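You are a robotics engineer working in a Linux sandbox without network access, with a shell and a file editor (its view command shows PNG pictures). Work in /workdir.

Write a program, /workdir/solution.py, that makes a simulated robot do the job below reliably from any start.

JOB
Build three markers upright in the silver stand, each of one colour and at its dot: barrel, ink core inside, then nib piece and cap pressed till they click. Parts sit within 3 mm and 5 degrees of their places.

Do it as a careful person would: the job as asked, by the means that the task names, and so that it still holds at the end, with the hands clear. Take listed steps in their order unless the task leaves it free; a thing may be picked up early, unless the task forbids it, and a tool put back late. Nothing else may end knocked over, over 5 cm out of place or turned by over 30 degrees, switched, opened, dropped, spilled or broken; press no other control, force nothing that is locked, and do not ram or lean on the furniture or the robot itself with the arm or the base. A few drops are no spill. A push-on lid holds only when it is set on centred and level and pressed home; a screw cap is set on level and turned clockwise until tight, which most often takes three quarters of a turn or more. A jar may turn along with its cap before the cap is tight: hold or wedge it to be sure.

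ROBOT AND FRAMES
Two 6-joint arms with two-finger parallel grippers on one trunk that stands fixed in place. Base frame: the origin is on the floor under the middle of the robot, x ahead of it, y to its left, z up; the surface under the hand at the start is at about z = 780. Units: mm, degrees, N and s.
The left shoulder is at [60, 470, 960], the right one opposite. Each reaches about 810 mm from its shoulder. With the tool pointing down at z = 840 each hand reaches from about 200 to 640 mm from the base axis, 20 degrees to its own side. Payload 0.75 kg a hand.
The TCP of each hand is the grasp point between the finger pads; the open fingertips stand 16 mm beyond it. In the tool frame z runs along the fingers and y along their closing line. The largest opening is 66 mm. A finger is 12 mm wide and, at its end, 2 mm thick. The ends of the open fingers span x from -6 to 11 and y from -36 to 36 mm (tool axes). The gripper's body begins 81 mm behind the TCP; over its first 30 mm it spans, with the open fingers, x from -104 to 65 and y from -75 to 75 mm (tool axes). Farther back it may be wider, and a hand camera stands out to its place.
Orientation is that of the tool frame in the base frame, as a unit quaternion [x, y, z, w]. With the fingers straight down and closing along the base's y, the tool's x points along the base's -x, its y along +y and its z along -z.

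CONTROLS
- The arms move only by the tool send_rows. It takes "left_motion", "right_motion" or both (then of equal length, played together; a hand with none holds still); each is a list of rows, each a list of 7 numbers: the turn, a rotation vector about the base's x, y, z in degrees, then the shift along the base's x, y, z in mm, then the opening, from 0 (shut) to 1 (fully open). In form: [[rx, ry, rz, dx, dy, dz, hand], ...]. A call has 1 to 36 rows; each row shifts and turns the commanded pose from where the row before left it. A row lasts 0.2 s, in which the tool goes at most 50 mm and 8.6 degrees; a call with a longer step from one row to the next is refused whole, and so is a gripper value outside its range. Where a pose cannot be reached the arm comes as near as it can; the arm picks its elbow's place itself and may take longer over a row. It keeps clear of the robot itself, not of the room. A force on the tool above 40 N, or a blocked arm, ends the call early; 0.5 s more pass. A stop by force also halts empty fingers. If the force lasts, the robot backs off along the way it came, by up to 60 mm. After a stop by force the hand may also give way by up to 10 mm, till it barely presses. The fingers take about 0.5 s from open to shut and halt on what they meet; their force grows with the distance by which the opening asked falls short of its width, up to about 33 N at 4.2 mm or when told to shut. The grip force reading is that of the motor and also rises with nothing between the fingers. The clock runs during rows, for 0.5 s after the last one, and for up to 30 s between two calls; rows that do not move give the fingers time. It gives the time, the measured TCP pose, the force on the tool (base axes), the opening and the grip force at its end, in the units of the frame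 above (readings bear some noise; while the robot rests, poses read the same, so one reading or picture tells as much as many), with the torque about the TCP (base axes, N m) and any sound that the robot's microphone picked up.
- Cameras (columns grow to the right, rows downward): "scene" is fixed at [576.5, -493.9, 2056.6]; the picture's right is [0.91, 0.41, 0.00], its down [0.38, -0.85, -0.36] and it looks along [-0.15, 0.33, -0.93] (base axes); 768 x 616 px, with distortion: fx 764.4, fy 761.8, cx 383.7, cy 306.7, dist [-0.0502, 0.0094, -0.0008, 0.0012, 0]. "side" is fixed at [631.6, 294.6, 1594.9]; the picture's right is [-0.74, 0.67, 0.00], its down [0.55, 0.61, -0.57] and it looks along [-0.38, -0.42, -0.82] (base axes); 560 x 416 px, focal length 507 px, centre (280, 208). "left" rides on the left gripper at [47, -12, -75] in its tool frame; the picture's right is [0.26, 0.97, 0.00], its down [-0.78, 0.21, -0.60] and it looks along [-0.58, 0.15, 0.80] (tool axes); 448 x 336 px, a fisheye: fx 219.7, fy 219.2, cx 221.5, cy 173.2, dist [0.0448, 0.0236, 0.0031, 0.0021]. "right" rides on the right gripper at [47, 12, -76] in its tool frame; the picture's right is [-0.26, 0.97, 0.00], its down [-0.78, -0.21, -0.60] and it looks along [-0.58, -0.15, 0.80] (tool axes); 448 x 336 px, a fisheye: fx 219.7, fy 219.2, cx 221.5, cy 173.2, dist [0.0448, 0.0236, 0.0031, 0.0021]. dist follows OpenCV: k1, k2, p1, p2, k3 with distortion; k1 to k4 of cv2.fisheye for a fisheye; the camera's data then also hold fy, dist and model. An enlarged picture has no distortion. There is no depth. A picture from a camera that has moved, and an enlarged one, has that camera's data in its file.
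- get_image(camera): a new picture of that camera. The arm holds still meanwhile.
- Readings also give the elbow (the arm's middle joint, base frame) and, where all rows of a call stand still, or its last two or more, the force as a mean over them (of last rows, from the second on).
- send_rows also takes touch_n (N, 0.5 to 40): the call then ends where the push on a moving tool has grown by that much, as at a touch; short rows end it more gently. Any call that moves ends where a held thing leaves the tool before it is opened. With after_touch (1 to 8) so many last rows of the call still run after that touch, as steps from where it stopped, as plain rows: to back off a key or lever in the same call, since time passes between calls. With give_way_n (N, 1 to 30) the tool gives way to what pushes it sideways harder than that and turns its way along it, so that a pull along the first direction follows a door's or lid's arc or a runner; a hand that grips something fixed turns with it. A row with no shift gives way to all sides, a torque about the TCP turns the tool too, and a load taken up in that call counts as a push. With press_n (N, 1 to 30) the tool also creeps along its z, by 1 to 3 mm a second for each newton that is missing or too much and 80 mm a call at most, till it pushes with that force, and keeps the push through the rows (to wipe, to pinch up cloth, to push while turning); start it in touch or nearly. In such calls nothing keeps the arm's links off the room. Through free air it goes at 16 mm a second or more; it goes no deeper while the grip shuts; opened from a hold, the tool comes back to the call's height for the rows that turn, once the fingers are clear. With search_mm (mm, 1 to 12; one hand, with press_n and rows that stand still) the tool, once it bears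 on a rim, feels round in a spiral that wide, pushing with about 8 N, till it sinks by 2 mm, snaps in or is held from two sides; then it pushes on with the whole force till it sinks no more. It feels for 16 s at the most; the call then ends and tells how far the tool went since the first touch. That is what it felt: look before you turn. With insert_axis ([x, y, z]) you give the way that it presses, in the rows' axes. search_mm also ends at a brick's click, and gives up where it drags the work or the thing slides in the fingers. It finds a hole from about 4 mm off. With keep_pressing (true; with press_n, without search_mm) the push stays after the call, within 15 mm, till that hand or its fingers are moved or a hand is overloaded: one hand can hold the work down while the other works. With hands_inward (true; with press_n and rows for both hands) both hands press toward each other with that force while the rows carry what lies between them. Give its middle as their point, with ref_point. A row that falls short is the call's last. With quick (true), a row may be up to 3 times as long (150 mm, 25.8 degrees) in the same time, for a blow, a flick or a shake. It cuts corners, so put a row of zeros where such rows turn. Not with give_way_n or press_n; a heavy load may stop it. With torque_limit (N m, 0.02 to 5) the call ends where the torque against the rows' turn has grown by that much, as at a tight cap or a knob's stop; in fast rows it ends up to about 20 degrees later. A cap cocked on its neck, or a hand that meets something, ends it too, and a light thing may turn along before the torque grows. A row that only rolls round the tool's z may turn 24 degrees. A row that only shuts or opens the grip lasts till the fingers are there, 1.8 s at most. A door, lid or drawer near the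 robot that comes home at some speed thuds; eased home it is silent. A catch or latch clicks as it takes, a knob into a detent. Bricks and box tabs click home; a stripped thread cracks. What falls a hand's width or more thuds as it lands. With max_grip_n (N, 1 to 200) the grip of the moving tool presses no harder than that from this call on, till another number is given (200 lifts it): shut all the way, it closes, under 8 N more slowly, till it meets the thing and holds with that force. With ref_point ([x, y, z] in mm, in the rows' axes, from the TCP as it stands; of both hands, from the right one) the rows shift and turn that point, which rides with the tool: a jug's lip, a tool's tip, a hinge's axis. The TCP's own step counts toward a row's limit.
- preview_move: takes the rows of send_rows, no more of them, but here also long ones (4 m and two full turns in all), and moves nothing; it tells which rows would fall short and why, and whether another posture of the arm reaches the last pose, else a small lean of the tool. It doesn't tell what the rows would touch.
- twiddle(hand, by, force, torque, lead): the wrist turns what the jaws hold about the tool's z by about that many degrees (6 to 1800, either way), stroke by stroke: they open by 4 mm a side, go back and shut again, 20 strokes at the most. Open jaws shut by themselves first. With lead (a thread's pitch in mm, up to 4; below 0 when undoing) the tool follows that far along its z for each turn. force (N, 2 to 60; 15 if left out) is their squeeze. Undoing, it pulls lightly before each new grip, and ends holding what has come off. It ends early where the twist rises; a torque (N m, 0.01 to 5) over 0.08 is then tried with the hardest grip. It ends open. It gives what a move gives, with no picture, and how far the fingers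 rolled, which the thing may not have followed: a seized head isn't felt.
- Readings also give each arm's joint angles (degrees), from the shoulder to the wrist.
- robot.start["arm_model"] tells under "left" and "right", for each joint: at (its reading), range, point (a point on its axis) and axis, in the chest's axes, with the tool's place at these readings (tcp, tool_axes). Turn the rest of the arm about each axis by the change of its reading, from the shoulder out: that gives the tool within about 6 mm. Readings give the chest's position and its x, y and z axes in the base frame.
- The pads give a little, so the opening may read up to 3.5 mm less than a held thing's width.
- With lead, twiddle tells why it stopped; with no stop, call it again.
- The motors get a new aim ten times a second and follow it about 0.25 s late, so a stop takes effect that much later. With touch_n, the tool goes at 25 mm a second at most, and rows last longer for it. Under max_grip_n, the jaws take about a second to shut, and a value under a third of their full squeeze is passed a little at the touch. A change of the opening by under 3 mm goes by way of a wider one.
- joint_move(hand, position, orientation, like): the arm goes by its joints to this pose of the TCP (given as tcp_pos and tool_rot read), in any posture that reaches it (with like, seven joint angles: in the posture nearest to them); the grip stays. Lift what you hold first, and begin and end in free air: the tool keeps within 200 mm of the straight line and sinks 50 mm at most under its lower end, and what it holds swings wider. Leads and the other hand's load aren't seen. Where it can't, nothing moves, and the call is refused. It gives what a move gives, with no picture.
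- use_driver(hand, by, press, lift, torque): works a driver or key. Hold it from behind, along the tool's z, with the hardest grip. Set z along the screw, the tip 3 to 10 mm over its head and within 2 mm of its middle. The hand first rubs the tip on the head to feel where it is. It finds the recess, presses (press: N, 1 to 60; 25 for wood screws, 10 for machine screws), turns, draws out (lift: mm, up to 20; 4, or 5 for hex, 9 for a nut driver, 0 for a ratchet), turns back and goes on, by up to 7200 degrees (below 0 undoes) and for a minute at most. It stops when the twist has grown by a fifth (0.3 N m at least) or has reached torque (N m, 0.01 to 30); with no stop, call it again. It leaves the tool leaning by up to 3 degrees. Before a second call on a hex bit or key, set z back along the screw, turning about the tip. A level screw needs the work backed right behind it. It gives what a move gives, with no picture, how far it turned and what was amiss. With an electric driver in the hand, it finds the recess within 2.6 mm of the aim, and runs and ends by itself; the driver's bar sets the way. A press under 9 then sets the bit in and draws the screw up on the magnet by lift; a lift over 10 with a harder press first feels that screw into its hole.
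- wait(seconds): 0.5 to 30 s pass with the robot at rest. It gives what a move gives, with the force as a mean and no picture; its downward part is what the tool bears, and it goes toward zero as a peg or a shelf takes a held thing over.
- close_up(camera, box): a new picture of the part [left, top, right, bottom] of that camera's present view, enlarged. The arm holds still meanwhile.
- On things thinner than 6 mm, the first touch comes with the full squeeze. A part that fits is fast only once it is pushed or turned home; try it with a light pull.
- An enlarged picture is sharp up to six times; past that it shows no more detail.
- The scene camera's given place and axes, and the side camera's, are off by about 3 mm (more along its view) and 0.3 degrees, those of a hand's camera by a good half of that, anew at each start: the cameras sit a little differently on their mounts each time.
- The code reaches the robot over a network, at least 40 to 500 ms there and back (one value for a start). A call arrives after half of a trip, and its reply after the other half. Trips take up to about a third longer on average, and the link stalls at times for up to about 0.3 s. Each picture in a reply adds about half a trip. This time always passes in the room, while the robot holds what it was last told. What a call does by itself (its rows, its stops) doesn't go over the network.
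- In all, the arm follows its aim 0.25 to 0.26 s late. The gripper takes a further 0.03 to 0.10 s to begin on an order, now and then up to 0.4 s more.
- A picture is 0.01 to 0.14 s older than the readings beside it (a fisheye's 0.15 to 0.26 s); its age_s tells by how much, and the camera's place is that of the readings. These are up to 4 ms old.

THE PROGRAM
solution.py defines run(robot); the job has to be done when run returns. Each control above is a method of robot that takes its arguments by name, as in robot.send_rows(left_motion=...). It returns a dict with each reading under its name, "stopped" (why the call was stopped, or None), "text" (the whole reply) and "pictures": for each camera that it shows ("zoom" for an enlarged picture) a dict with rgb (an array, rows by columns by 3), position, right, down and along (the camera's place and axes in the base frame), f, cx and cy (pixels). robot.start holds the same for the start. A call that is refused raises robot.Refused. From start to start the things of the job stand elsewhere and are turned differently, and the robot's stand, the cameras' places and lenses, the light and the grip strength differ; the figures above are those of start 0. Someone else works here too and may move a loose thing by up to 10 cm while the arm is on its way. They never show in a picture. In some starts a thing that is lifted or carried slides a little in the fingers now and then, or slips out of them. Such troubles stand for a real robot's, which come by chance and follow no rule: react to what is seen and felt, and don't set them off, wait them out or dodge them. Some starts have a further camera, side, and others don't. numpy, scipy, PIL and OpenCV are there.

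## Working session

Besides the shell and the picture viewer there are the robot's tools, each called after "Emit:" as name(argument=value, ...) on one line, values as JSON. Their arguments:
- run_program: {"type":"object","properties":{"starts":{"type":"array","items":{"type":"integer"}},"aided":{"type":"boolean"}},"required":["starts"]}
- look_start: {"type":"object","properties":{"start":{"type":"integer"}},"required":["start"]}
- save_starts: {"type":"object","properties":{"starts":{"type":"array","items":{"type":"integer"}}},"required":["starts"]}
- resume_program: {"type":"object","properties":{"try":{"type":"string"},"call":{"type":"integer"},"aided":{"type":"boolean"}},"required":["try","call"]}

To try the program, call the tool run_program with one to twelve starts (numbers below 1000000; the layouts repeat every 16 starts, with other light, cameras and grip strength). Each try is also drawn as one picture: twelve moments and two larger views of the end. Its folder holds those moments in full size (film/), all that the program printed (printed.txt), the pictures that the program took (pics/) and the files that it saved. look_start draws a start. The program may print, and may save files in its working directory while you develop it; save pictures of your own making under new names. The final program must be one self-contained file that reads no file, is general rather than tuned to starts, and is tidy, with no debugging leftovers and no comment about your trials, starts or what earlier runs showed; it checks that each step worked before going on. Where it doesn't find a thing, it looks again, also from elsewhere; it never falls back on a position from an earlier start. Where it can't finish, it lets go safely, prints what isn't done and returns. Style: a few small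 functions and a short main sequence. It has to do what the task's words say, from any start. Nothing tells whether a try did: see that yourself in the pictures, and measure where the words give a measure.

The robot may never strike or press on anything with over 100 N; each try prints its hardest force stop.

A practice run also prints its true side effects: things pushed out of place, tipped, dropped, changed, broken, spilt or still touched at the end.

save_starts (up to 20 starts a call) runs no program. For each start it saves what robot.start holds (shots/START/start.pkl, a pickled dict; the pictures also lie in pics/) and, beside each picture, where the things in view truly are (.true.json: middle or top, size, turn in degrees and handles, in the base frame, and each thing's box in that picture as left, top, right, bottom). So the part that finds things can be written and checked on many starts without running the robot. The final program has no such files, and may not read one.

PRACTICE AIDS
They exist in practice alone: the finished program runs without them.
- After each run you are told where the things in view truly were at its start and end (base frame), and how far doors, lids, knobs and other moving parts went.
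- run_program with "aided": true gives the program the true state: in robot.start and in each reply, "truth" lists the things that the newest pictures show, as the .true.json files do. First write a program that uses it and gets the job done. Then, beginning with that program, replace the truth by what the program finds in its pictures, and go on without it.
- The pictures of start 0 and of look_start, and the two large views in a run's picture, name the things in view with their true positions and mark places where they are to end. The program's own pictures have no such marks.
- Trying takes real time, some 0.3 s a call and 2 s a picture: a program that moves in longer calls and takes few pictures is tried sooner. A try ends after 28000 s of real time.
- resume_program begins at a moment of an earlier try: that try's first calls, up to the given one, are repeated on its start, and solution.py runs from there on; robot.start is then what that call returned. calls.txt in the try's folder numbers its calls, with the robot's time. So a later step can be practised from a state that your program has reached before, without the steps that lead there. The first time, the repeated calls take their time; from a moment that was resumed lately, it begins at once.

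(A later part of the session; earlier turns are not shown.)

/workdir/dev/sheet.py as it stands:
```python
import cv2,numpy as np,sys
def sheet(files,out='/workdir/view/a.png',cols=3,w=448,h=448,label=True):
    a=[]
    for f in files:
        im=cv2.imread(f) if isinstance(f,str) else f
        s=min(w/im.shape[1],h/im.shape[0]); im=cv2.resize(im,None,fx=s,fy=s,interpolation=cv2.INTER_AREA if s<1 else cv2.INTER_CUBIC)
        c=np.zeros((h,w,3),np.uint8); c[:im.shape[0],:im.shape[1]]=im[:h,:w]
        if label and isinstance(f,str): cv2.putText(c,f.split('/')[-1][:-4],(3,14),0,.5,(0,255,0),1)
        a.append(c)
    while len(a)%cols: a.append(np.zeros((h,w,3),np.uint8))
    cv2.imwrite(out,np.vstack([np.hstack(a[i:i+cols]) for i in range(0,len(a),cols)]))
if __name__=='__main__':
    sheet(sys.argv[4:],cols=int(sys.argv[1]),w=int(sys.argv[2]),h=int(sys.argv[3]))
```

```bash
cd /workdir; cat src/c_parts.py src/d_bench.py
```

```text
# ------------------------------------------------------------------- parts

# Hue, its tolerance, and the saturations between which a colour begins, all in log chroma.
COLOURS = {'red': (-5, 28, .5, .75), 'purple': (55, 35, .15, .35), 'blue': (128, 37, .15, .35)}
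TINTED, DARK, PLAIN = range(3)
# Each kind as a stack of cones from its foot up: height and radius at both ends, and the surface.
SHAPES = {
    'barrel': [(0, 5.7, .8, 6.5, TINTED), (.8, 6.5, 50, 6.5, TINTED), (50, 6.5, 72, 6.5, PLAIN),
               (72, 6.5, 100, 6.5, TINTED)],
    'core': [(0, 3.1, 1, 4.1, TINTED), (1, 4.1, 77, 4.1, TINTED), (77, 4.1, 78, 3.1, TINTED)],
    'nib': [(0, 3.4, 1.4, 4.5, DARK), (1.4, 4.5, 10, 4.5, DARK), (10, 6.5, 14, 6.5, TINTED),
            (14, 4.85, 25.8, 4.85, DARK), (25.8, 4.85, 27.3, 3.3, DARK), (27.3, 2.25, 31, 2.2, TINTED),
            (31, 2.2, 37, .6, TINTED)],
    'cap': [(0, 7, 33.8, 7, TINTED), (33.8, 7, 35, 6, TINTED)],
}
SEATS = {'barrel': 0, 'core': 12, 'nib': 90, 'cap': 104}  # height of each part's foot in the marker


def across(axis, first=None):
    """Two unit vectors square to the axis and to each other; the first is level unless it is given."""
    if first is None:
        first = np.cross(UP if abs(axis[2]) < .99 else [0, 1, 0], axis)
    first = unit(first - (first @ axis) * axis)
    return np.array([first, np.cross(axis, first)])


class Part:
    """A part, or a marker as far as it is built."""

    def __init__(self, kind, colour, foot, axis=UP, shape=None):
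        self.kind, self.colour, self.foot, self.axis = kind, colour, np.array(foot, float), axis
        self.shape = shape or SHAPES[kind]
        self.length, self.radius = self.shape[-1][2], max(cone[1] for cone in self.shape)
        self.upright = axis[2] > .9

    def at(self, height):
        return self.foot + np.multiply.outer(height, self.axis)

    def ends(self):
        return self.at([0, self.length])

    def placed(self, foot, axis=None):
        return Part(self.kind, self.colour, foot, self.axis if axis is None else axis, self.shape)

    def turned(self, twist, pivot):
        axis = spin(twist) @ self.axis
        return self.placed(self.at(pivot) - pivot * axis, axis)

    def fitted_with(self, kind):
        """The marker as it looks once a part of this kind is on it."""
        seat, shape = SEATS[kind], self.shape
        if kind == 'cap':
            shape = [cone for cone in shape if cone[0] < seat]
        added = [(z0 + seat, r0, z1 + seat, r1, surface) for z0, r0, z1, r1, surface in SHAPES[kind]]
        return Part('marker', self.colour, self.foot, self.axis, shape + [c for c in added if c[0] >= shape[-1][2]])

    def cones(self):
        """Each cone as the points of its two rims, with its surface."""
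        angles = np.linspace(0, 2 * np.pi, 32, endpoint=False)
        rim = np.c_[np.cos(angles), np.sin(angles)] @ across(self.axis)
        return [(np.vstack([self.at(z0) + r0 * rim, self.at(z1) + r1 * rim]), surface)
                for z0, r0, z1, r1, surface in self.shape]

    def block(self):
        """The room that it takes, as a row for distances()."""
        span = self.length * self.axis[:2]
        top = self.ends()[:, 2].max() + self.radius * np.hypot(*self.axis[:2])
        return [*self.at(self.length / 2)[:2], heading(span), np.hypot(*span) / 2, 0, self.radius, top]


def distances(points, blocks):
    """From each point to each upright block: x, y, heading, half length, half width, corner radius, top."""
    x, y, yaw, length, width, radius, top = np.transpose(blocks)
    flat = (points[:, :1] - x + 1j * (points[:, 1:2] - y)) * np.exp(-1j * np.radians(yaw))

    def outside(a, b):
        return np.hypot(np.maximum(a, 0), np.maximum(b, 0)) + np.minimum(np.maximum(a, b), 0)
    return outside(outside(np.abs(flat.real) - length, np.abs(flat.imag) - width) - radius, points[:, 2:] - top)


# ----------------------------------------------------------- seeing a part

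def likeness(view, colour):
    """For each pixel, how much it looks like each kind of surface of a part of this colour."""
    if colour not in view.cache:
        rgb = cv2.GaussianBlur(np.float32(view.rgb), (0, 0), .8) + 6
        u, v = np.log(rgb[..., 0] / rgb[..., 1]), np.log(rgb[..., 2] / rgb[..., 1])
        hue, tolerance, faint, full = COLOURS[colour]
        off_hue = np.abs(np.degrees(np.arctan2(v, u)) - hue)
        tinted = np.clip((tolerance - off_hue) / 12, 0, 1) * np.clip((np.hypot(u, v) - faint) / (full - faint), 0, 1)
        dark = np.clip((85 - rgb.max(2)) / 35, 0, 1) * (1 - tinted)
        view.cache[colour] = np.float32(np.dstack([tinted, dark, 1 - tinted - dark]))
    return view.cache[colour]


def outline(view, part, others=(), blinds=(), floor=0):
    """Points of the part where the view should show an edge, their normals in it, and the surface inside.

    The others are parts in line with it, the blinds are clouds of points before it, and all below floor is hidden.
    """
    cones = [(points, surface, owner) for owner in (part, *others) for points, surface in owner.cones()]
    cones.sort(key=lambda cone: -abs((cone[0].mean(0) - view.place) @ part.axis))
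    cones += [(points, PLAIN, None) for points in blinds]
    labels, edges = np.zeros(view.rgb.shape[:2], np.uint8), []
    for label, (points, surface, owner) in enumerate(cones, 1):
        pixels = np.clip(view.project(points), -2e4, 2e4)
        hull = cv2.convexHull(np.float32(pixels), returnPoints=False)[:, 0]
        cv2.fillConvexPoly(labels, np.int32(16 * pixels[hull]), label, shift=4)
        if owner is part:
            ring = points[np.r_[hull, hull[0]]]
            walk = np.r_[0, np.cumsum(np.linalg.norm(np.diff(ring, axis=0), axis=1))]
            stops = np.arange(.4, walk[-1], .8)
            edges.append([[np.interp(stops + d, walk, c) for c in ring.T] for d in (0, .1)] + [[0 * stops + label] * 3])
    points, ahead, own = np.concatenate(edges, 2).transpose(0, 2, 1)
    pixels, own = view.project(points), own[:, 0].astype(int)
    normals = unit(view.project(ahead) - pixels)[:, ::-1] * [1, -1]
    sides = np.rint(pixels + 2 * np.array([-normals, normals])).astype(int)
    inner, outer = labels[tuple(np.clip(sides[..., ::-1], 0, np.array(labels.shape) - 1).transpose(2, 0, 1))]
    surfaces = np.array([PLAIN] + [cone[1] for cone in cones])
    keep = (view.shows(pixels, 4) & (points[:, 2] > floor) & (inner <= own) & (outer < own)
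            & (surfaces[outer] != surfaces[own]))
    return points[keep], normals[keep], surfaces[own[keep]]


def contrast(view, part, pixels, normals, surfaces):
    """How much the picture looks like the surface just inside these pixels, and just outside."""
    reach = max(1.5, view.scale(part.foot))
    like = view.sample(likeness(view, part.colour), pixels + reach * np.array([-normals, normals])[:, None])
    return (like * np.eye(3)[surfaces]).sum(-1)


def match(view, part, shifts, **scene):
    """How well the part's outline suits the picture (up to 1) at each of the shifts."""
    points, normals, surfaces = outline(view, part, **scene)
    if len(points) < 15:
        return np.zeros(len(shifts))
    points, normals, surfaces = (a[::len(points) // 100 + 1] for a in (points, normals, surfaces))
    pixels = view.project(points + shifts[:, None])
    inner, outer = contrast(view, part, pixels, normals, surfaces)
    weights = np.where(surfaces == TINTED, 1, .4)
    return ((inner - outer) * view.shows(pixels)) @ weights / weights.sum()


def slide(views, guesses, shifts=np.zeros((1, 3)), **scene):
    """The guess and shift that suit the pictures best: how well they do, and the part there."""
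    scores = np.mean([[match(view, guess, shifts, **scene) for guess in guesses] for view in views], 0)
    best, shift = np.unravel_index(scores.argmax(), scores.shape)
    return scores.max(), guesses[best].placed(guesses[best].foot + shifts[shift])


def find_edges(view, part, width, **scene):
    """The outline's points and normals, with how far out (pixels) and how clearly an edge is seen near each."""
    points, normals, surfaces = outline(view, part, **scene)
    if len(points) < 15:
        return points, normals, 0. * surfaces, 0. * surfaces
    steps = np.linspace(-1, 1, 25) * max(2.5, width * view.scale(part.foot))
    pixels = view.project(points) + steps[:, None, None] * normals
    image = cv2.GaussianBlur(np.float32(view.rgb), (0, 0), max(.7, steps[-1] / 12))
    rise = np.linalg.norm(view.sample(image, pixels + normals) - view.sample(image, pixels - normals), axis=-1)
    inner, outer = contrast(view, part, pixels, normals, surfaces)
    best = np.clip((rise * (.1 + inner) * (1.1 - outer)).argmax(0), 2, 22)
    column, around = np.arange(len(points)), np.array([[-1], [0], [1]])
    best += rise[best + around, column].argmax(0) - 1
    before, peak, after = rise[best + around, column]
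    fraction = np.clip((after - before) / np.maximum(4 * peak - 2 * before - 2 * after, 1e-6), -1, 1)
    clear = np.clip(peak / 25, 0, 1) * np.clip(inner - outer, 0, 1)[best, column] * (peak >= np.maximum(before, after))
    return points, normals, steps[best] + fraction * (steps[1] - steps[0]), clear


def refine(views, start, freedom, pivot, **scene):
    """Fits the part to the edges in the pictures; gives how well it then suits them, and the part.

    Each row of freedom is a shift (mm) and a turn (degrees) about the height pivot by which the pose may be off.
    """
    part, amounts = start, np.zeros(len(freedom))
    for width in (2, 1.2, .7, .5, .5):
        rows = []
        for view in views:
            points, normals, misses, clear = find_edges(view, part, width, **scene)
            motions = freedom[:, None, :3] + np.cross(np.radians(freedom[:, None, 3:]), points - part.at(pivot))
            slopes = 100 * ((view.project(points + motions / 100) - view.project(points)) * normals).sum(-1)
            rows.append(np.c_[np.c_[slopes.T, misses] / max(.5, width * view.scale(part.foot) / 6), clear])
        rows, step = np.vstack(rows), 0 * amounts
        slopes, misses, clear = rows[:, :-2], rows[:, -2], rows[:, -1]
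        for spread in (4, 2, 1, 1):
            weighted = slopes.T * clear / (1 + ((misses - slopes @ step) / spread) ** 2) / 4
            step = np.linalg.solve(weighted @ slopes + np.eye(len(step)), weighted @ misses - amounts)
        amounts = amounts + step
        shift, twist = np.split(amounts @ freedom, 2)
        part = start.placed(start.foot + shift).turned(twist, pivot)
    return slide(views, [part], **scene)


def freedom(shifts, twists=()):
    """Rows for refine() from vectors by which a part may be shifted, and others by which it may be turned."""
    return np.array([[*v, 0, 0, 0] for v in shifts] + [[0, 0, 0, *v] for v in twists], float)


def grid(step, *reaches):
    """Shifts, step mm apart, up to each of the vectors either way."""
    counts = [round(np.linalg.norm(reach) / step) for reach in reaches]
    return np.array(list(product(*(np.linspace(-1, 1, 2 * n + 1) for n in counts)))) @ np.array(reaches, float)


# ------------------------------------------------------------------- bench

SPOTS = np.array([[x, y, 0.] for x in (-16, 8) for y in (-55, 0, 55)])  # the stand's dots, then their holes
HOLE_DEPTH = 28
# The board, the stand, the holders and the pegs, from the stand's middle: x, y, half length, half width, top.
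JIG = [(-15, 0, 100, 250, BOARD_Z), (0, 0, 30, 80, STAND_Z)] + [
    (x, side * y, half, half, top) for y in (118, 170, 222)
    for x, side, half, top in ((40, 1, 13, 813), (40, -1, 11, 813), (-60, 1, 11, 803), (-60, -1, 4.5, 803))]
TABLE, ROBOT_PLATE = [0, 0, 0, 2000, 2000, 0, TABLE_Z], [0, 0, 0, 172, 700, 0, 835]


class Bench:
    """The robot's arms and what it knows of the things before it."""

    def __init__(self, robot):
        self.robot, self.arms = robot, [Arm(robot, side) for side in SIDES]
        self.loose, self.markers = {}, {}
        self.due = {colour: list(SHAPES) for colour in COLOURS}
        self.origin = self.axes = self.holes = self.scene = None

    def point(self, x, y, z):
        """A place given from the stand's middle, at the height z."""
        return self.origin + self.axes @ [x, y, z - STAND_Z]

    def fixtures(self):
        jig = [[*self.point(x, y, top)[:2], heading(self.axes[:, 0]), *halves, 0, top] for x, y, *halves, top in JIG]
        return [TABLE, *jig, ROBOT_PLATE]

    def parts(self):
        return [*self.loose.values(), *self.markers.values()]

    def blocks(self, but=None):
        return self.fixtures() + [part.block() for part in self.parts() if part is not but]

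    def ceiling(self):
        """The height above which a hand is clear of everything."""
        return max([BOARD_Z + 100] + [part.block()[-1] for part in self.parts()]) + 22

    def floor(self, part):
        """The height below which an upright part is hidden in its holder."""
        blocks = np.array(self.fixtures())
        return blocks[distances(part.foot[None] * [1, 1, 0], blocks)[0] < -3, -1].max() + 1 if part.upright else 0

    def other(self, arm):
        return self.arms[arm is self.arms[0]]

    def clear_way(self, arm):
        self.other(arm).park(self.ceiling())

    def park(self):
        for arm in self.arms:
            arm.park(self.ceiling())

    def picture(self, camera, box=None):
        if box is None:
            return View(self.robot.get_image(camera=camera)['pictures'][camera])
        return View(self.robot.close_up(camera=camera, box=[int(v) for v in box])['pictures']['zoom'])


def find_spots(view, centre, half, step=.5):
    """Middles of the dark or coloured discs that could be dots and holes of the stand."""
    ticks = np.arange(-half, half, step)
    points = centre + np.stack(np.meshgrid(ticks, ticks, 0), -1)[:, :, 0]
    pixels = view.project(points)
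    grey = cv2.GaussianBlur(np.float32(view.sample(view.rgb, pixels).min(2) * view.shows(pixels)), (0, 0), 1)
    around = cv2.morphologyEx(grey, cv2.MORPH_CLOSE, np.ones((int(19 / step),) * 2))
    within = cv2.erode(grey, np.ones((int(9 / step),) * 2))
    dark = (2 * grey < around + within) & (grey < .85 * around)
    _, labels, stats, _ = cv2.connectedComponentsWithStats(dark.astype(np.uint8))
    spots = []
    for i, (_, _, width, height, area) in enumerate(stats):
        if 100 < area * step ** 2 < 240 and area > .68 * width * height and .75 < width / height < 1.33:
            spots.append(points[labels == i].mean(0))
    return np.reshape(spots, (-1, 3))


def match_spots(model, spots, slack, degrees):
    """Lays the model onto the spots by a level shift, turn and scale; gives the numbers of those that pair up."""
    m, s = model[:, :2] @ [1, 1j], spots[:, :2] @ [1, 1j]
    best = (np.inf, np.zeros((2, 0), int))
    for a, b in ((0, 2), (3, 5), (0, 1), (1, 2), (3, 4), (4, 5)):
        for i, j in zip(*np.nonzero(np.abs(np.abs((s - s[:, None]) / (m[b] - m[a])) - 1) < slack)):
            factor = (s[j] - s[i]) / (m[b] - m[a])
            if abs(np.angle(factor, deg=True)) < degrees:
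                misses = np.abs(((m - m[a]) * factor + s[i])[:, None] - s)
                near = np.flatnonzero(misses.min(1) < 6)
                cost = np.minimum(misses.min(1), 6).sum()
                best = min(best, (cost, np.array([near, misses.argmin(1)[near]])), key=lambda b: b[0])
    return best[1]


def find_stand(bench):
    """Finds where the stand is and which hole belongs to which colour."""
    bench.scene = bench.picture('scene')
    size = np.array(bench.scene.rgb.shape[1::-1])
    sources = [('scene', np.r_[size * .2, size * .8]), ('scene', None), ('side', None)]
    for camera, box in sources[:2 + ('side' in bench.robot.start['pictures'])]:
        view = bench.picture(camera, box)
        spots = find_spots(view, np.array([430, 0, STAND_Z]), 330, 1.)
        spots = spots[match_spots(SPOTS, spots, .08, 91)[1]]
        if len(spots) < len(SPOTS):
            continue
        tints = np.array([view.sample(likeness(view, colour), view.project(spots))[:, TINTED] for colour in COLOURS])
        if tints[:, :3].sum() < tints[:, 3:].sum():
            spots, tints = spots[::-1], tints[:, ::-1]
        dots = tints[:, :3].argmax(1)
        if len(set(dots)) == 3:
            bench.axes = rot('z', heading((spots[2::3] - spots[::3]).sum(0)) - 90)
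            bench.origin = spots.mean(0) - bench.axes @ SPOTS.mean(0)
            bench.holes = {colour: bench.origin + bench.axes @ SPOTS[3 + dot] for colour, dot in zip(COLOURS, dots)}
            return
    raise Trouble('the stand is not to be seen')


def sight_stand(arm, model):
    """Adds the stand's spots, as the hand's camera sees them now, to the arm's calibration."""
    view, others = arm.look(), arm.sightings
    for half, step, slack, degrees in ((130, .5, .2, 23), (80, .4, .1, 10)):
        spots = find_spots(arm.mount(view, arm.errors), model.mean(0), half, step)
        known, seen = match_spots(model, spots, slack, degrees)
        if len(known) < 5:
            return
        arm.sightings = others + [(view, model[known], view.project(spots[seen]))]
        arm.calibrate()


def calibrate(bench, arm):
    """Learns the arm's errors by looking at the stand from postures as unlike as can be."""
    bench.clear_way(arm)
    headings = bearing(arm, bench.origin) + np.arange(-80, 81, 20)
    poses = [look.pose for look in looks(arm, bench.origin, headings, (25, 40, 55), bench.ceiling() + 5)]
    postures = np.array([inverse(arm.side, *pose) for pose in poses]) * [2, 2, 2, .7, 1, .5]
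    novelty = -np.linalg.norm(postures - postures.mean(0), axis=1)
    for count in range(14):
        best = novelty.argmax()
        arm.travel(*poses[best], bench.ceiling() + 5)
        sight_stand(arm, bench.origin + SPOTS @ bench.axes.T)
        if len(arm.sightings) == 7:
            return
        novelty = np.minimum(novelty if count else np.inf, np.linalg.norm(postures - postures[best], axis=1))
    raise Trouble(f'the {arm.side} hand does not see the stand')
```

```bash
cd /workdir; cat src/e_plan.py src/f_survey.py
```

```text
# ---------------------------------------------------------------- planning

Look = namedtuple('Look', 'cost pose sight')
Plan = namedtuple('Plan', 'cost arm part grasp')
# For each kind: the width that is gripped and how near to its foot the fingertips come; the height in the marker
# at which it meets what guides it; how far it goes in at first, and how far in all.
Step = namedtuple('Step', 'width grip mouth entry depth')
STEPS = {'barrel': Step(13, 70, HOLE_DEPTH, 6, 27), 'core': Step(8, 62, 100, 7, 58),
         'nib': Step(9.7, 15.5, 100, 4.5, 10), 'cap': Step(14, 15, 117, 5, 13)}
PLAY = 14  # how much wider than a part the fingers open


def bearing(arm, point):
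    return heading(point - shoulder(arm.side))


def strain(arm, p, R, stretch=38):
    """How awkward a pose is for the arm; endless where it is out of range."""
    true = inverse(arm.side, p, R)
    q = true - arm.errors[:6]
    if true[2] < stretch or (q < JOINT_RANGE[0]).any() or (q > JOINT_RANGE[1]).any():
        return np.inf
    return (max(0, 68 - q[2]) / 10) ** 2 + (max(0, 30 - q[4]) / 12) ** 2 + (q[3] / 90) ** 2 + (q[5] / 120) ** 2


def crowding(p, R, gap, blocks):
    """How near the hand comes to the blocks; endless where it would touch one."""
    points = gripper(gap)
    margins = .3 + .07 * (FINGERTIP_Z - points[:, 2:])
    room = (distances(p + points @ R.T, blocks) - margins).min(0)
    return np.inf if room.min() < 0 else ((np.maximum(7 - room, 0) / 3) ** 2).sum()


def looks(arm, point, headings, slopes, ceiling, distance=170):
    """Poses above the ceiling from which the hand's camera sees the point, at these headings and slopes."""
    for yaw, slope, off in product(headings, slopes, (20, 35, 50, 62)):
        sight, R = tool(yaw, slope)[:, 2], tool(yaw, slope - off)
        p = point - distance * sight - R @ arm.camera.in_tool[0]
        p += sight * max(0, ceiling - arm.lowest(p, R)) / sight[2]
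        if (cost := strain(arm, p, R) + ((off - 30) / 25) ** 2) < np.inf:
            yield Look(cost, (p, R), sight)


def hidden(look, point, blocks):
    """A cost for blocks that are in, or near, the line of sight."""
    return max(0, 10 - distances(point - np.outer(np.arange(20, 160, 4), look.sight), blocks).min()) / 2


def best_pose(arm, held, part, blocks, ceiling):
    """The cost and the easiest pose of the tool that has a part, lying in the hand as held, at the place of part."""
    in_hand = np.vstack([across(held.axis, np.array([0, 1., 0])), held.axis])
    in_room = np.vstack([across(part.axis), part.axis]).T
    turns = [in_room @ rot('z', degrees) @ in_hand for degrees in range(0, 360, 10 if part.upright else 180)]
    poses = [(part.foot - R @ held.foot, R) for R in turns]
    costs, best = [strain(arm, *pose) for pose in poses], (np.inf, None)
    for i in np.argsort(costs):
        if costs[i] >= best[0]:
            break
        p, R = poses[i]
        lift = max(ceiling - part.foot[2], 50)
        if max(strain(arm, p + share * lift * UP, R, 0) for share in (.3, .6, 1)) < np.inf:
            cost = costs[i] + crowding(p, R, STEPS[part.kind].width + PLAY, blocks)
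            best = min(best, (cost, poses[i]), key=lambda b: b[0])
    return best


def goal_of(bench, part):
    """The part where the hand is to let go of it."""
    step, hole = STEPS[part.kind], bench.holes[part.colour]
    return part.placed(hole + (step.mouth - step.depth - HOLE_DEPTH) * UP, UP)


def grasps(part):
    """Ways in which the part may lie in the hand, each with a cost."""
    for tilt, depth in product(np.arange(-105, 106, 7.5), (8,) if part.upright else (8, 10.5, 13)):
        axis = tool(0, tilt)[2]
        height = STEPS[part.kind].grip + max(0, (depth - FINGERTIP_Z) * axis[2]) + 6 * abs(axis[0])
        cost = (tilt / 60) ** 2 + (max(0, abs(tilt) - 55) / 20) ** 2 + 4 * (tilt < 0) + depth - 8
        yield cost, part.placed([PAD_X, 0, depth] - height * axis, axis)


def plan_transfer(bench, part):
    """The best arm and grasp for taking the part to its marker."""
    best = Plan(np.inf, None, part, None)
    legs = ((part, bench.blocks(but=part)), (goal_of(bench, part), bench.blocks(but=bench.markers.get(part.colour))))
    for (cost, grasp), arm in product(sorted(grasps(part), key=lambda g: g[0]), bench.arms):
        for where, blocks in legs:
            if cost < best.cost:
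                cost += best_pose(arm, grasp, where, blocks, bench.ceiling())[0]
        if cost < best.cost:
            best = Plan(cost, arm, part, grasp)
    return best


# ------------------------------------------------------------------ survey

# The heights on each kind at which a patch of its colour has its middle: when it stands, and when it lies.
PATCHES = {'barrel': ((40, 90), (25, 86)), 'core': ((56,), (39,)), 'nib': ((14,), (12,)), 'cap': ((26,), (17.5,))}
X, Y = np.eye(3)[:2]


def scene_mosaic(bench, ahead, aside):
    """Close-ups of the scene camera, joined into one picture of the table about the stand."""
    scene, size = bench.scene, np.array([2 * aside, ahead + 200])
    mosaic = View(dict(rgb=np.zeros((*2 * size[::-1], 3), np.uint8), position=scene.place, right=-bench.axes[:, 1],
                       down=-bench.axes[:, 0], along=-UP, f=2 * (scene.place[2] - BOARD_Z), cx=0, cy=0))
    mosaic.lens[:2, 2] = -mosaic.project(bench.point(ahead, aside, BOARD_Z))
    points = mosaic.on_plane(np.dstack(np.meshgrid(*map(np.arange, 2 * size))), BOARD_Z)
    for strip in np.array_split(points, 2):
        for tile in np.array_split(strip, 3, axis=1):
            corners = scene.project(tile[[0, 0, -1, -1], [0, -1, 0, -1]])
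            box = np.clip([corners.min(0) - 3, corners.max(0) + 3], 0, scene.rgb.shape[1::-1])
            if np.ptp(box, axis=0).min() > 30:
                view = bench.picture('scene', box.ravel())
                pixels = view.project(points)
                shown = view.shows(pixels)
                mosaic.rgb[shown] = view.sample(view.rgb, pixels)[shown]
    return mosaic


def look_at(bench, points, margin, headings=None, slopes=(40, 50)):
    """A close-up of the points by the hand that gets it most easily, or None."""
    middle, blocks = points.mean(0), bench.blocks()
    blocks = [block for block in blocks if distances(middle[None], [block]) > 8]
    options = [(look.cost + hidden(look, middle, blocks) + np.linalg.norm(middle - shoulder(arm.side)) / 100, arm, look)
               for arm in bench.arms
               for look in looks(arm, middle, headings or bearing(arm, middle) + np.arange(-40, 41, 20), slopes,
                                 bench.ceiling())]
    if not options:
        return None
    _, arm, look = min(options, key=lambda option: option[0])
    bench.clear_way(arm)
    arm.travel(*look.pose, bench.ceiling())
    return arm.zoom(points, margin)


def overviews(bench):
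    """Pictures to search in: the scene camera's, then the hands' from several places, then a wider one."""
    bench.park()
    yield scene_mosaic(bench, 170, 400)
    for y, x in product((270, 90, -90, -270), (-70, 70)):
        if view := look_at(bench, bench.point(x, y, BOARD_Z)[None], 130, slopes=(10, 25)):
            yield view
    bench.park()
    yield scene_mosaic(bench, 400, 600)


def patches(bench, view, colour):
    """The pixels of each patch of the colour that is of a part's size, those nearest to the board first."""
    tinted = np.uint8(likeness(view, colour)[..., TINTED] > .5)
    count, labels, stats, middles = cv2.connectedComponentsWithStats(
        cv2.morphologyEx(tinted, cv2.MORPH_CLOSE, np.ones((5, 5))))
    found = []
    for i in range(1, count):
        place = view.on_plane(middles[i], BOARD_Z)
        area = stats[i, cv2.CC_STAT_AREA] / view.scale(place) ** 2
        if 14 < area < 2000:
            order = max(50, distances(place[None], bench.fixtures()[1:2])[0, 0]), -area
            found.append((order, np.argwhere(labels == i)[:, ::-1]))
    return [pixels for _, pixels in sorted(found, key=lambda patch: patch[0])]


def known(bench, view, pixels, colour):
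    """Whether a patch is the colour's dot or belongs to a part that has been found."""
    dot = bench.holes[colour] + bench.axes @ (SPOTS[0] - SPOTS[3])
    lines = [part.at(np.arange(0, part.length, 2)) for part in bench.parts() if part.colour == colour]
    points = np.vstack([dot, *lines])
    return np.linalg.norm(view.project(points) - pixels.mean(0), axis=1).min() < 8 * view.scale(dot)


def guesses(bench, view, pixels, colour):
    """Parts, standing or lying, that could show as this patch."""
    flat = view.on_plane(pixels, BOARD_Z)
    along = np.linalg.svd(flat - flat.mean(0), full_matrices=False)[2][0]
    surfaces = np.array(bench.fixtures()[:3])
    for kind in bench.due[colour]:
        radius, (standing, lying) = Part(kind, colour, UP).radius, PATCHES[kind]
        ways = [along, -along] + (kind == 'nib') * [np.cross(UP, along), np.cross(along, UP)]
        for level, (height, axis) in product(surfaces[:, -1], [*product(standing, [UP]), *product(lying, ways)]):
            middle = view.on_plane(pixels.mean(0), level + (height if axis is UP else radius))
            edges = distances(middle[None] * [1, 1, 0], surfaces)[0]
            if surfaces[edges < -10, -1].max() <= level <= surfaces[edges < 10, -1].max():
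                yield Part(kind, colour, middle - height * axis, axis)


def settle(bench, view, part, shift, height, **scene):
    """Refines the pose of a part at rest, which may be off by about shift mm across and height mm in height."""
    twists = across(part.axis) * ([[.5], [.5]] if part.upright else [[4 * height], [8]])
    return refine([view], part, freedom([shift * X, shift * Y, height * UP], twists), part.length / 2,
                  floor=bench.floor(part), **scene)


def identify(bench, overview, pixels, colour):
    """Finds out with a hand's camera which part a patch is and just how it rests."""
    ranked = sorted((slide([overview], [guess], grid(1, 8 * X, 8 * Y), floor=bench.floor(guess))
                     for guess in guesses(bench, overview, pixels, colour)), key=lambda fit: -fit[0])[:10]
    if not ranked or ranked[0][0] < .2:
        return None
    view = look_at(bench, np.vstack([guess.ends() for _, guess in ranked[:3]]), 22)
    if view is None:
        return None
    fits = []
    for prior, guess in ranked:
        score, guess = slide([view], [guess], grid(1, 6 * X, 6 * Y), floor=bench.floor(guess))
        if score > .15:
            fits.append((prior, *settle(bench, view, guess, 2, 2)))
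    _, score, part = max(fits, key=lambda fit: fit[0] + 3 * fit[1], default=(0, 0, None))
    return part if score > .35 else None


def survey(bench, wanted):
    """Searches till the wanted parts, given by kind and colour, are found or there is nowhere left to look."""
    for view in overviews(bench):
        for colour in COLOURS:
            for pixels in patches(bench, view, colour):
                missing = any(key not in bench.loose for key in wanted if key[1] == colour)
                if missing and not known(bench, view, pixels, colour):
                    if part := identify(bench, view, pixels, colour):
                        bench.loose[part.kind, colour] = part
        if all(key in bench.loose for key in wanted):
            return
```

```bash
cd /workdir; cat dev/log.py dev/e14.py old/src_ctx2/f_handle.py; cat build.sh; cat dev/e12.py
```

```text
# ---- development logger (not part of the final program)
import pickle,os,time
np.set_printoptions(precision=2, suppress=True, linewidth=200)
_T0=time.time(); _S=dict(calls=0,pics=0,n=0,t=0,rows=0)
def log(*a):
    with open('log.txt','a') as f: print(f"[{_S['calls']+_S['pics']} t{_S['t']:.0f} r{time.time()-_T0:.0f}]",*a,file=f)
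def save(name,*o): pickle.dump([{**x.__dict__,"cache":{}} if isinstance(x,View) else x for x in o],open(name+'.pkl','wb'))
def loadview(path):
    o=pickle.load(open(path,'rb')); v=View.__new__(View); v.__dict__.update(o[0]); v.cache={}; return v,*o[1:]
def savepic(name,rgb): cv2.imwrite(name+'.png',rgb[...,::-1])
def ps(p): return None if p is None else f'{p.colour} {p.kind} foot {p.foot} '+(f'lean {np.degrees(p.axis[:2])}' if p.upright else f'mid {p.at(p.length/2)} axis {p.axis}')
def overlay(v,parts,scale=1.5,**scene):
    im=cv2.resize(v.rgb,None,fx=scale,fy=scale,interpolation=cv2.INTER_CUBIC)[...,::-1].copy()
    for p in parts:
        P,N,E,S=find_edges(v,p,.5,**scene)
        for u,e,s in zip(v.project(P),E,S):
            cv2.circle(im,tuple(np.int32((u+.5)*scale*16-8)),14,(0,255,0) if s>.2 and abs(e)<1 else (0,255,255) if s>.2 else (255,0,255),-1,cv2.LINE_AA,4)
    for b in scene.get('blinds',()): cv2.polylines(im,[np.int32(cv2.convexHull(np.float32(v.project(b)*scale)))],True,(255,255,0))
    return im
def pack(x):
    if isinstance(x,View): return {'__':'View',**{k:v for k,v in x.__dict__.items()},'cache':{}}
    if isinstance(x,Part): return {'__':'Part',**x.__dict__}
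    if isinstance(x,dict): return {k:pack(v) for k,v in x.items()}
    if isinstance(x,(list,tuple)): return (list if isinstance(x,list) else tuple)(pack(v) for v in x)
    return x
def unpack(x):
    if isinstance(x,dict) and '__' in x:
        c=globals()[x['__']]; o=c.__new__(c); o.__dict__.update({k:v for k,v in x.items() if k!='__'}); return o
    if isinstance(x,dict): return {k:unpack(v) for k,v in x.items()}
    if isinstance(x,(list,tuple)): return type(x)(unpack(v) for v in x)
    return x
def keep(name,*o): pickle.dump(pack(o),open(name+'.pkl','wb'))
def fetch(path): return unpack(pickle.load(open(path,'rb')))
def bench_state(b): return dict({k:v for k,v in b.__dict__.items() if k not in('robot','arms')},arms=[{k:(v if k!='sightings' else []) for k,v in a.__dict__.items() if k!='robot'} for a in b.arms])
def bench_from(robot,st):
    b=Bench.__new__(Bench); b.__dict__.update(st); b.robot=robot; b.arms=[]
    for d in st['arms']:
        a=Arm.__new__(Arm); a.__dict__.update(d); a.robot=robot; b.arms.append(a)
    return b
def tag():
    _S['n']+=1; return '%03d'%_S['n']
class Spy:
    def __init__(s,robot): s._r=robot; s.start=robot.start; s.Refused=robot.Refused
    def __getattr__(s,name):
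        f=getattr(s._r,name)
        def call(**k):
            try: r=f(**k)
            except s.Refused as e: log('REFUSED',name,str(e)[:300]); raise
            pic=name in('get_image','close_up'); _S['pics' if pic else 'calls']+=1; _S['t']=r.get('t',_S['t'])
            if r.get('truth'): _S['truth']={t['name']:t for t in r['truth']}
            if not pic:
                _S['reply']=r
                extra=[l for l in r['text'].split('\n') if l and not l.startswith(('left_','right_','chest','t:'))]
                if r['stopped'] or extra: log('   !',name,r['stopped'] or '',*[e[:200] for e in extra])
            return r
        return call
def true_of(p):
    n={'barrel':'marker barrel','marker':'marker barrel','core':'ink core','nib':'nib piece','cap':'marker cap'}[p.kind]; t=_S.get('truth',{}).get(p.colour+' '+n)
    return f"TRUE {t['centre']} tilt {t.get('tilt')}" if t else ''
def wrap(name,after=None,before=None,owner=None):
    space=owner.__dict__ if owner else globals()
    if name not in space: return
    f=space[name]
    def g(*a,**k):
        c=before(*a,**k) if before else None
        try: r=f(*a,**k)
        except Trouble as e:
            log('TROUBLE in',name,':',e); raise
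        if after: after(r,c,*a,**k)
        return r
    setattr(owner,name,g) if owner else space.__setitem__(name,g)
_FITS=[]
def _refine(r,c,views,start,fr,pivot,**scene): _FITS.append((r,views,start,fr,pivot,scene))
wrap('refine',_refine)
def show_fits(label,fits):
    t=tag(); keep(f'f{t}_{label}',fits); views=fits[0][1]
    for (s,p),vs,start,fr,pv,sc in fits: log('   fit',t,label,f'{s:.2f}',ps(p),'moved',p.foot-start.foot,true_of(p))
    ims=[]
    for v in {id(v):v for f in fits for v in f[1]}.values():
        im=None
        for (s,p),vs,start,fr,pv,sc in fits:
            if any(v is w for w in vs):
                o=overlay(v,[p],**sc); base=overlay(v,[]); im=o if im is None else np.where((o!=base).any(2)[...,None],o,im)
        ims.append(im)
    cv2.imwrite(f'o{t}_{label}.jpg',np.hstack(ims))
def _identify(r,c,bench,ov,pixels,colour):
    fits=sorted(_FITS[c:],key=lambda f:-f[0][0]); log('identify',colour,ov.on_plane(pixels.mean(0),800)[:2],len(pixels),'->',ps(r),'| others',[(f[0][1].kind,f[0][1].upright,round(float(f[0][0]),2)) for f in fits[:5]])
    if fits:
        show_fits('id',[f for f in fits if f[0][1] is r][:1] or fits[:1]); keep('id%03d'%_S['n'],fits[0][1][0],pixels,colour)
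wrap('identify',_identify,lambda *a:len(_FITS))
def _mosaic(r,c,bench,*a): t=tag(); keep('mos'+t,r,bench_state(bench)); cv2.imwrite(f'mos{t}.jpg',r.rgb[...,::-1]); log('mosaic',t)
wrap('scene_mosaic',_mosaic)
wrap('find_stand',lambda r,c,b:log('stand',b.origin,heading(b.axes[:,0]),b.holes))
wrap('calibrate',lambda r,c,b,a:log('cal',a.side,a.errors,[round(float(np.std(a.mount(v,a.errors).project(P)-u)),2) for v,P,u in a.sightings]))
wrap('survey',lambda r,c,b,w:(log('survey done, missing',[k for k in w if k not in b.loose]),keep('state%03d'%(_S['calls']+_S['pics']),bench_state(b))))
def run(robot):
    robot=Spy(robot); bench=Bench(robot)
    for arm in bench.arms: arm.resync()
    bench.park(); find_stand(bench)
    for arm in bench.arms: calibrate(bench,arm)
    survey(bench,list(product(SHAPES,COLOURS)))
    for p in list(bench.loose.values()):
        if p.kind=='cap' and not p.upright:
            for d in (0,180):
              for sl in (35,50):
                v=look_at(bench,p.ends(),8,[heading(p.axis)+d+e for e in (-30,-15,0,15,30)],(sl,))
                if v: t=tag(); keep('end'+t,v,p); savepic('end'+t,v.rgb); log('end',t,d,sl,unit(p.at(17)-v.place),p.axis)
    bench.park(); log('end'); print(_S['calls'],_S['pics'],time.time()-_T0)

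# ---------------------------------------------------------------- handling

PAD = np.array([3.5, 0, 8])  # the middle between the pads, in the tool frame


def line_up(arm, point, goal, R, heights, tolerance):
    """Brings a point of the tool above the goal, so that lowering the shoulder alone would take it there."""
    for _ in range(30):
        motions, gap = arm.motions(point), goal - arm.place_of(point)
        fall = motions[1] / motions[1, 2]
        miss = (gap - gap[2] * fall)[:2]
        if not heights[0] < -gap[2] < heights[1] or np.linalg.norm(miss) > 4:
            p = goal + np.mean(heights) * fall - R @ point
            arm.move((p, R, 4))
        elif np.linalg.norm(miss) < tolerance:
            return True
        else:
            effects = (motions - motions[:, 2:] * fall)[:, :2]
            options = [(np.linalg.lstsq(effects[[0, j]].T, miss, rcond=None)[0], j, weight)
                       for j, weight in ((2, 4), (3, 1.3), (4, 1))]
            angles, joint, _ = min(options, key=lambda option: abs(option[0][1]) * option[2])
            step = np.zeros(6)
            step[[0, joint]] = angles
            step[np.linalg.norm(step[:, None] * effects, axis=1) < .6 * tolerance] = 0
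            arm.follow([arm.q + .8 * step])
    return False


def lower(arm, point, height, push=8):
    """Lowers a point of the tool by the shoulder alone, which leaves the other joints at rest.

    It ends at the height, or where the aim has gone push mm beyond something that is in the way.
    """
    rate, resting = arm.motions(point)[1, 2], arm.aim
    ahead = arm.leads(arm.q)[0, 1]
    aim = arm.q[1] + ahead
    arm.play([np.r_[resting[0], aim - .3, resting[2:]]], rest=0)
    while (left := arm.place_of(point)[2] - height) > .8 and (aim - arm.q[1] - ahead) * -rate < push:
        goal = aim + min(left, 6) / -rate
        arm.play([np.r_[resting[0], angle, resting[2:]] for angle in np.linspace(aim, goal, 3)[1:]])
        aim = goal
    arm.follow([arm.q])
    return left < 2

#!/bin/bash
# usage: build.sh [dev files...]
cd /workdir; cat src/[a-z]_*.py "$@" > solution.py; python3 -m py_compile solution.py
def hold(a,part):
    p,R=a.pose(); a.held=part.placed(R.T@(part.foot-p),R.T@part.axis)
def held(a):
    p,R=a.pose(); return a.held.placed(p+R@a.held.foot,R@a.held.axis)
N=[0]
def snap(a,P,size):
    N[0]+=1; return zoom(a,P,size,'v%02d'%N[0])
def pick(a,part,height,tilt,floor,size):
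    P=part.at(height); R=tool(radial(a,P),tilt); p=P-R@PAD
    a.opening=.5; a.swing(a.joints(np.r_[(p-40*R[:,2])[:2],960],R)); a.move((p+45*UP,R,20),(p+25*UP,R,8))
    v=snap(a,part.at(part.length*.6),size); sc=dict(blinds=finger_blinds(a.pose(),a.gap),floor=floor)
    f,s=slide(v,part,grid(8,1),**sc); f,q=refine(v,f,loose([2,2,1],1),height,**sc); print('seen',ps(f),s,q)
    savepic('o%02d'%N[0],overlay(v,[f],**sc)[...,::-1])
    n=a.calls; ok=line_up(a,PAD,f.at(height),R,(2,7),.7); r=lower(a,PAD,f.at(height)[2]); print('line up',ok,a.calls-n,a.place_of(PAD)-f.at(height),a.q)
    a.grip(0); tell(a,'grip'); hold(a,f); p,R=a.pose()
    a.move((p+30*UP,R,5),(np.r_[p[:2],975],R,20))
def see_held(a,v,others=()):
    h=held(a); p,R=a.pose(); sc=dict(blinds=finger_blinds(a.pose(),a.gap),others=others); pivot=(a.place_of(PAD)-h.foot)@h.axis
    f,s=slide(v,h,grid(5,1,R[:,0],R[:,2]),**sc)
    F=np.r_[np.c_[R.T*[[2],[1],[2]],np.zeros((3,3))],np.c_[np.zeros((2,3)),[4*R[:,1],1*np.cross(R[:,1],h.axis)]]]
    f,q=refine(v,f,F,pivot,**sc); hold(a,f); print('held',ps(f),round(s,2),round(q,2),'change',f.foot-h.foot,'in tool',a.held.at(pivot)); return f
def upright(a,R):
    ax=R@a.held.axis; return spin(np.degrees(np.cross(ax,UP)))@R
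def put(a,goal,tilt,target,size,depth,off=(0,0),mouth=100):
    R=upright(a,tool(radial(a,goal),tilt)); p=goal+10*UP+14*R[:,1]-R@a.held.foot
    if held(a).foot[2]<goal[2]+20 or np.linalg.norm((a.pose()[0]-p)[:2])>40: a.move((np.r_[a.pose()[0][:2],p[2]+40],a.pose()[1],20),(p+40*UP,R,30))
    a.move((p,R,8))
    v=snap(a,goal+7*R[:,1]+size/8*UP,size); h=see_held(a,v,[target] if target else [])
    sc=dict(blinds=finger_blinds(a.pose(),a.gap))
    if target:
        t,s=slide(v,target,grid(5,1),others=[h],**sc); t,q=refine(v,t,loose([2,2,1.5],1.5),t.length,others=[h],**sc); print('target',ps(t),round(s,2),round(q,2)); goal=t.at(mouth); R=upright(a,R); a.move((t.at(t.length)+8*UP-R@a.held.foot,R,5)); assert q>.3
    savepic('o%02d'%N[0],overlay(v,[h]+([t] if target else []),**sc)[...,::-1])
    R=upright(a,R); n=a.calls; goal=goal+rot('z',radial(a,goal))@[*off,0]
    ok=line_up(a,a.held.foot,goal,R,(2,7),.3); print('line up',ok,a.calls-n,held(a).foot-goal,a.q)
    r=lower(a,a.held.foot,goal[2]-depth); tell(a,'lowered'); print('   at',rot('z',-radial(a,goal))@(held(a).foot-goal))
    return goal,R,held(a).foot[2]<goal[2]-2.5
def start(robot,path='/workdir/runs/012_start14/arms.pkl'):
    arms=[Arm(robot,h) for h in SIDES]; restore(arms,path)
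    for a in arms:
        a.read(robot.start); a.ref=a.look(); a.calls=0
        if isinstance(a.__dict__.get('held'),dict): d=a.held; a.held=Part(d['kind'],d['colour'],d['foot'],d['axis'])
    old=Arm.play
    def play(s,*x,**k): s.calls+=1; old(s,*x,**k)
    Arm.play=play
    return arms
def finish(arms):
    for a in arms:
        if 'held' in a.__dict__: a.held=a.held.__dict__
    dump(arms,'arms')
def park(a):
    p,R=a.pose(); a.move((np.r_[p[:2],max(p[2],1000)],R,20)); a.swing(inverse(a.side,np.array([300,-430.*SIDES[a.side],1080]),tool(0,0)))

def press(a,goal,R,depth,limit=30,n=25):
    for i in range(n):
        now=held(a).foot; t=np.r_[goal[:2],now[2]-3.]
        if now[2]<goal[2]-depth: break
        q=a.joints(t-R@a.held.foot,R,a.q)
        a.play([a.aim+(q-a.q)*s for s in (.5,1)]); tell(a,'press'); print('     at',rot('z',-radial(a,goal))@(held(a).foot-goal),turn(a.pose()[1],R))
        if a.reply['stopped'] or a.reply[a.side+'_wrist_force'][2]>limit: break
```

```bash
cd /workdir; python3 dev/sheet.py 4 448 448 runs/025_start3/end01[4-7].png; ls runs/025_start3 | head -80; grep -v "joints allow" runs/025_start3/log.txt | cut -c1-260 | tail -50
```

```text
calls.txt
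end014.pkl
end014.png
end015.pkl
end015.png
end016.pkl
end016.png
end017.pkl
end017.png
f002_id.pkl
f003_id.pkl
f004_id.pkl
f005_id.pkl
f006_id.pkl
f007_id.pkl
f008_id.pkl
f009_id.pkl
f010_id.pkl
f011_id.pkl
f012_id.pkl
f013_id.pkl
film
film.png
id002.pkl
id003.pkl
id004.pkl
id005.pkl
id006.pkl
id007.pkl
id008.pkl
id009.pkl
id010.pkl
id011.pkl
id012.pkl
id013.pkl
log.txt
mos001.jpg
mos001.pkl
o002_id.jpg
o003_id.jpg
o004_id.jpg
o005_id.jpg
o006_id.jpg
o007_id.jpg
o008_id.jpg
o009_id.jpg
o010_id.jpg
o011_id.jpg
o012_id.jpg
o013_id.jpg
pics
printed.txt
solution.py
state081.pkl
[6 t14 r17] stand [464.05   0.32 825.  ] -0.20173768868694708 {'red': array([472.25,  55.29, 825.  ]), 'purple': array([472.05,   0.29, 825.  ]), 'blue': array([471.86, -54.71, 825.  ])}
[24 t68 r76] cal left [-0.21 -0.33 -1.42  0.82  0.21  0.74 -0.    0.01  0.33 -0.54  0.16 -0.   -0.66  0.46 -2.5   2.37  1.19  0.95 -0.37 -0.16 -0.03] [0.15, 0.19, 0.12, 0.25, 0.21, 0.14, 0.1]
[41 t123 r135] cal right [ 0.37  0.26 -0.65 -1.76  1.79 -4.09 -0.   -0.01  0.02  0.18 -0.01 -0.   -0.43  3.32 -2.67 -1.3  -0.62 -0.41  0.32 -0.21 -0.01] [0.15, 0.19, 0.09, 0.13, 0.07, 0.08, 0.08]
[48 t130 r149] mosaic 001
[50 t137 r156] identify red [507.2  195.19] 980 -> red barrel foot [504.69 171.57 789.87] lean [ 0.01 -0.46] | others [('barrel', np.True_, 0.93), ('core', np.True_, 0.28)]
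[50 t137 r156]    fit 002 id 0.93 red barrel foot [504.69 171.57 789.87] lean [ 0.01 -0.46] moved [ 1.58 -0.87 -1.13] TRUE [505.0, 170.0, 841.0] tilt 0
[53 t149 r166] identify red [ 325.83 -132.64] 851 -> red cap foot [ 326.84 -131.89  779.9 ] lean [ 0.01 -0.06] | others [('cap', np.True_, 0.99), ('barrel', np.True_, 0.45), ('barrel', np.True_, 0.45), ('nib', np.True_, 0.38), ('core', np.True_, 0.25)]
[53 t149 r166]    fit 003 id 0.99 red cap foot [ 326.84 -131.89  779.9 ] lean [ 0.01 -0.06] moved [ 0.32  0.06 -0.1 ] TRUE [328.0, -133.0, 798.0] tilt 0
[56 t161 r176] identify red [436.94 296.53] 293 -> red nib foot [440.64 290.3  787.29] mid [434.   307.56 786.89] axis [-0.36  0.93 -0.02] | others [('nib', np.False_, 0.79), ('nib', np.False_, 0.5), ('nib', np.False_, 0.18), ('nib', np.False_, 0.16), ('nib', 
[56 t161 r176]    fit 004 id 0.79 red nib foot [440.64 290.3  787.29] mid [434.   307.56 786.89] axis [-0.36  0.93 -0.02] moved [-0.27 -0.23  0.79] TRUE [435.0, 306.0, 786.0] tilt 97
[59 t171 r185] identify red [ 504.63 -223.53] 330 -> red core foot [ 501.98 -222.79  791.63] lean [-0.11  0.17] | others [('core', np.True_, 1.0), ('cap', np.True_, 0.31), ('nib', np.True_, 0.26), ('barrel', np.True_, 0.24), ('barrel', np.True_, 0.24)]
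[59 t171 r185]    fit 005 id 1.00 red core foot [ 501.98 -222.79  791.63] lean [-0.11  0.17] moved [-0.54 -0.11  0.63] TRUE [505.0, -222.0, 830.0] tilt 0
[61 t175 r189] identify purple [ 331.48 -179.46] 2065 -> purple cap foot [ 348.2  -178.57  787.  ] mid [ 330.72 -178.88  787.84] axis [-1.   -0.02  0.05] | others [('cap', np.False_, 0.84), ('cap', np.False_, 0.83), ('barrel', np.False_, 0.41), ('barrel', np.F
[61 t175 r189]    fit 006 id 0.84 purple cap foot [ 348.2  -178.57  787.  ] mid [ 330.72 -178.88  787.84] axis [-1.   -0.02  0.05] moved [-0.36 -0.24 -0.  ] TRUE [332.0, -179.0, 787.0] tilt 89
[64 t186 r201] identify purple [507.68 250.69] 1011 -> purple barrel foot [503.72 224.47 790.31] lean [-0.16 -0.29] | others [('barrel', np.True_, 0.94), ('core', np.True_, 0.27)]
[64 t186 r201]    fit 007 id 0.94 purple barrel foot [503.72 224.47 790.31] lean [-0.16 -0.29] moved [ 1.15 -0.99 -0.69] TRUE [505.0, 222.0, 841.0] tilt 0
[67 t197 r212] identify purple [ 505.15 -115.78] 370 -> purple core foot [ 502.46 -118.35  792.11] lean [-0.15  0.1 ] | others [('core', np.True_, 1.0), ('nib', np.True_, 0.43), ('cap', np.True_, 0.3), ('barrel', np.True_, 0.25), ('barrel', np.True_, 0.24)]
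[67 t197 r212]    fit 008 id 1.00 purple core foot [ 502.46 -118.35  792.11] lean [-0.15  0.1 ] moved [-1.56 -1.49  1.11] TRUE [505.0, -118.0, 830.0] tilt 0
[70 t209 r224] identify purple [362.92 110.69] 303 -> purple nib foot [364.1  110.44 790.38] lean [ 0.03 -0.36] | others [('nib', np.True_, 0.88), ('nib', np.False_, 0.31), ('nib', np.False_, 0.25), ('cap', np.True_, 0.14)]
[70 t209 r224]    fit 009 id 0.88 purple nib foot [364.1  110.44 790.38] lean [ 0.03 -0.36] moved [-0.25 -0.04 -0.62] TRUE [364.0, 109.0, 809.0] tilt 0
[73 t222 r237] identify blue [ 316.64 -201.94] 713 -> blue cap foot [ 317.29 -201.92  781.21] lean [-0.08 -0.03] | others [('cap', np.True_, 0.98), ('barrel', np.True_, 0.45), ('barrel', np.True_, 0.44), ('nib', np.True_, 0.41), ('nib', np.False_, 0.28)]
[73 t222 r237]    fit 010 id 0.98 blue cap foot [ 317.29 -201.92  781.21] lean [-0.08 -0.03] moved [-1.08 -0.98  1.21] TRUE [320.0, -202.0, 798.0] tilt 0
[76 t234 r252] identify blue [507.02 140.94] 578 -> blue barrel foot [504.57 119.74 789.85] lean [-0.03 -0.6 ] | others [('barrel', np.True_, 0.7), ('core', np.True_, 0.13)]
[76 t234 r252]    fit 011 id 0.70 blue barrel foot [504.57 119.74 789.85] lean [-0.03 -0.6 ] moved [ 0.62  0.16 -1.15] TRUE [505.0, 118.0, 841.0] tilt 0
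[78 t237 r258] identify blue [444.34 198.53] 292 -> blue nib foot [444.9  198.15 790.45] lean [-0.05 -0.42] | others [('nib', np.True_, 0.83), ('nib', np.False_, 0.23), ('cap', np.True_, 0.14), ('nib', np.False_, 0.12)]
[78 t237 r258]    fit 012 id 0.83 blue nib foot [444.9  198.15 790.45] lean [-0.05 -0.42] moved [ 0.44  0.16 -0.55] TRUE [445.0, 196.0, 809.0] tilt 0
[81 t249 r270] identify blue [ 504.93 -169.54] 277 -> blue core foot [ 502.38 -170.02  791.51] lean [-0.08  0.1 ] | others [('core', np.True_, 1.0), ('nib', np.True_, 0.42), ('cap', np.True_, 0.32), ('barrel', np.True_, 0.25), ('barrel', np.True_, 0.24)]
[81 t249 r270]    fit 013 id 1.00 blue core foot [ 502.38 -170.02  791.51] lean [-0.08  0.1 ] moved [-0.43 -0.36  0.51] TRUE [505.0, -170.0, 830.0] tilt 0
[81 t249 r270] survey done, missing []
[83 t255 r277] end 014 0 35 [-0.5   0.27 -0.82] [-1.   -0.02  0.05]
[85 t258 r282] end 015 0 50 [-0.67  0.37 -0.65] [-1.   -0.02  0.05]
[87 t266 r289] end 016 180 35 [ 0.55  0.15 -0.82] [-1.   -0.02  0.05]
[89 t269 r293] end 017 180 50 [ 0.74  0.21 -0.64] [-1.   -0.02  0.05]
[90 t277 r300] end
```

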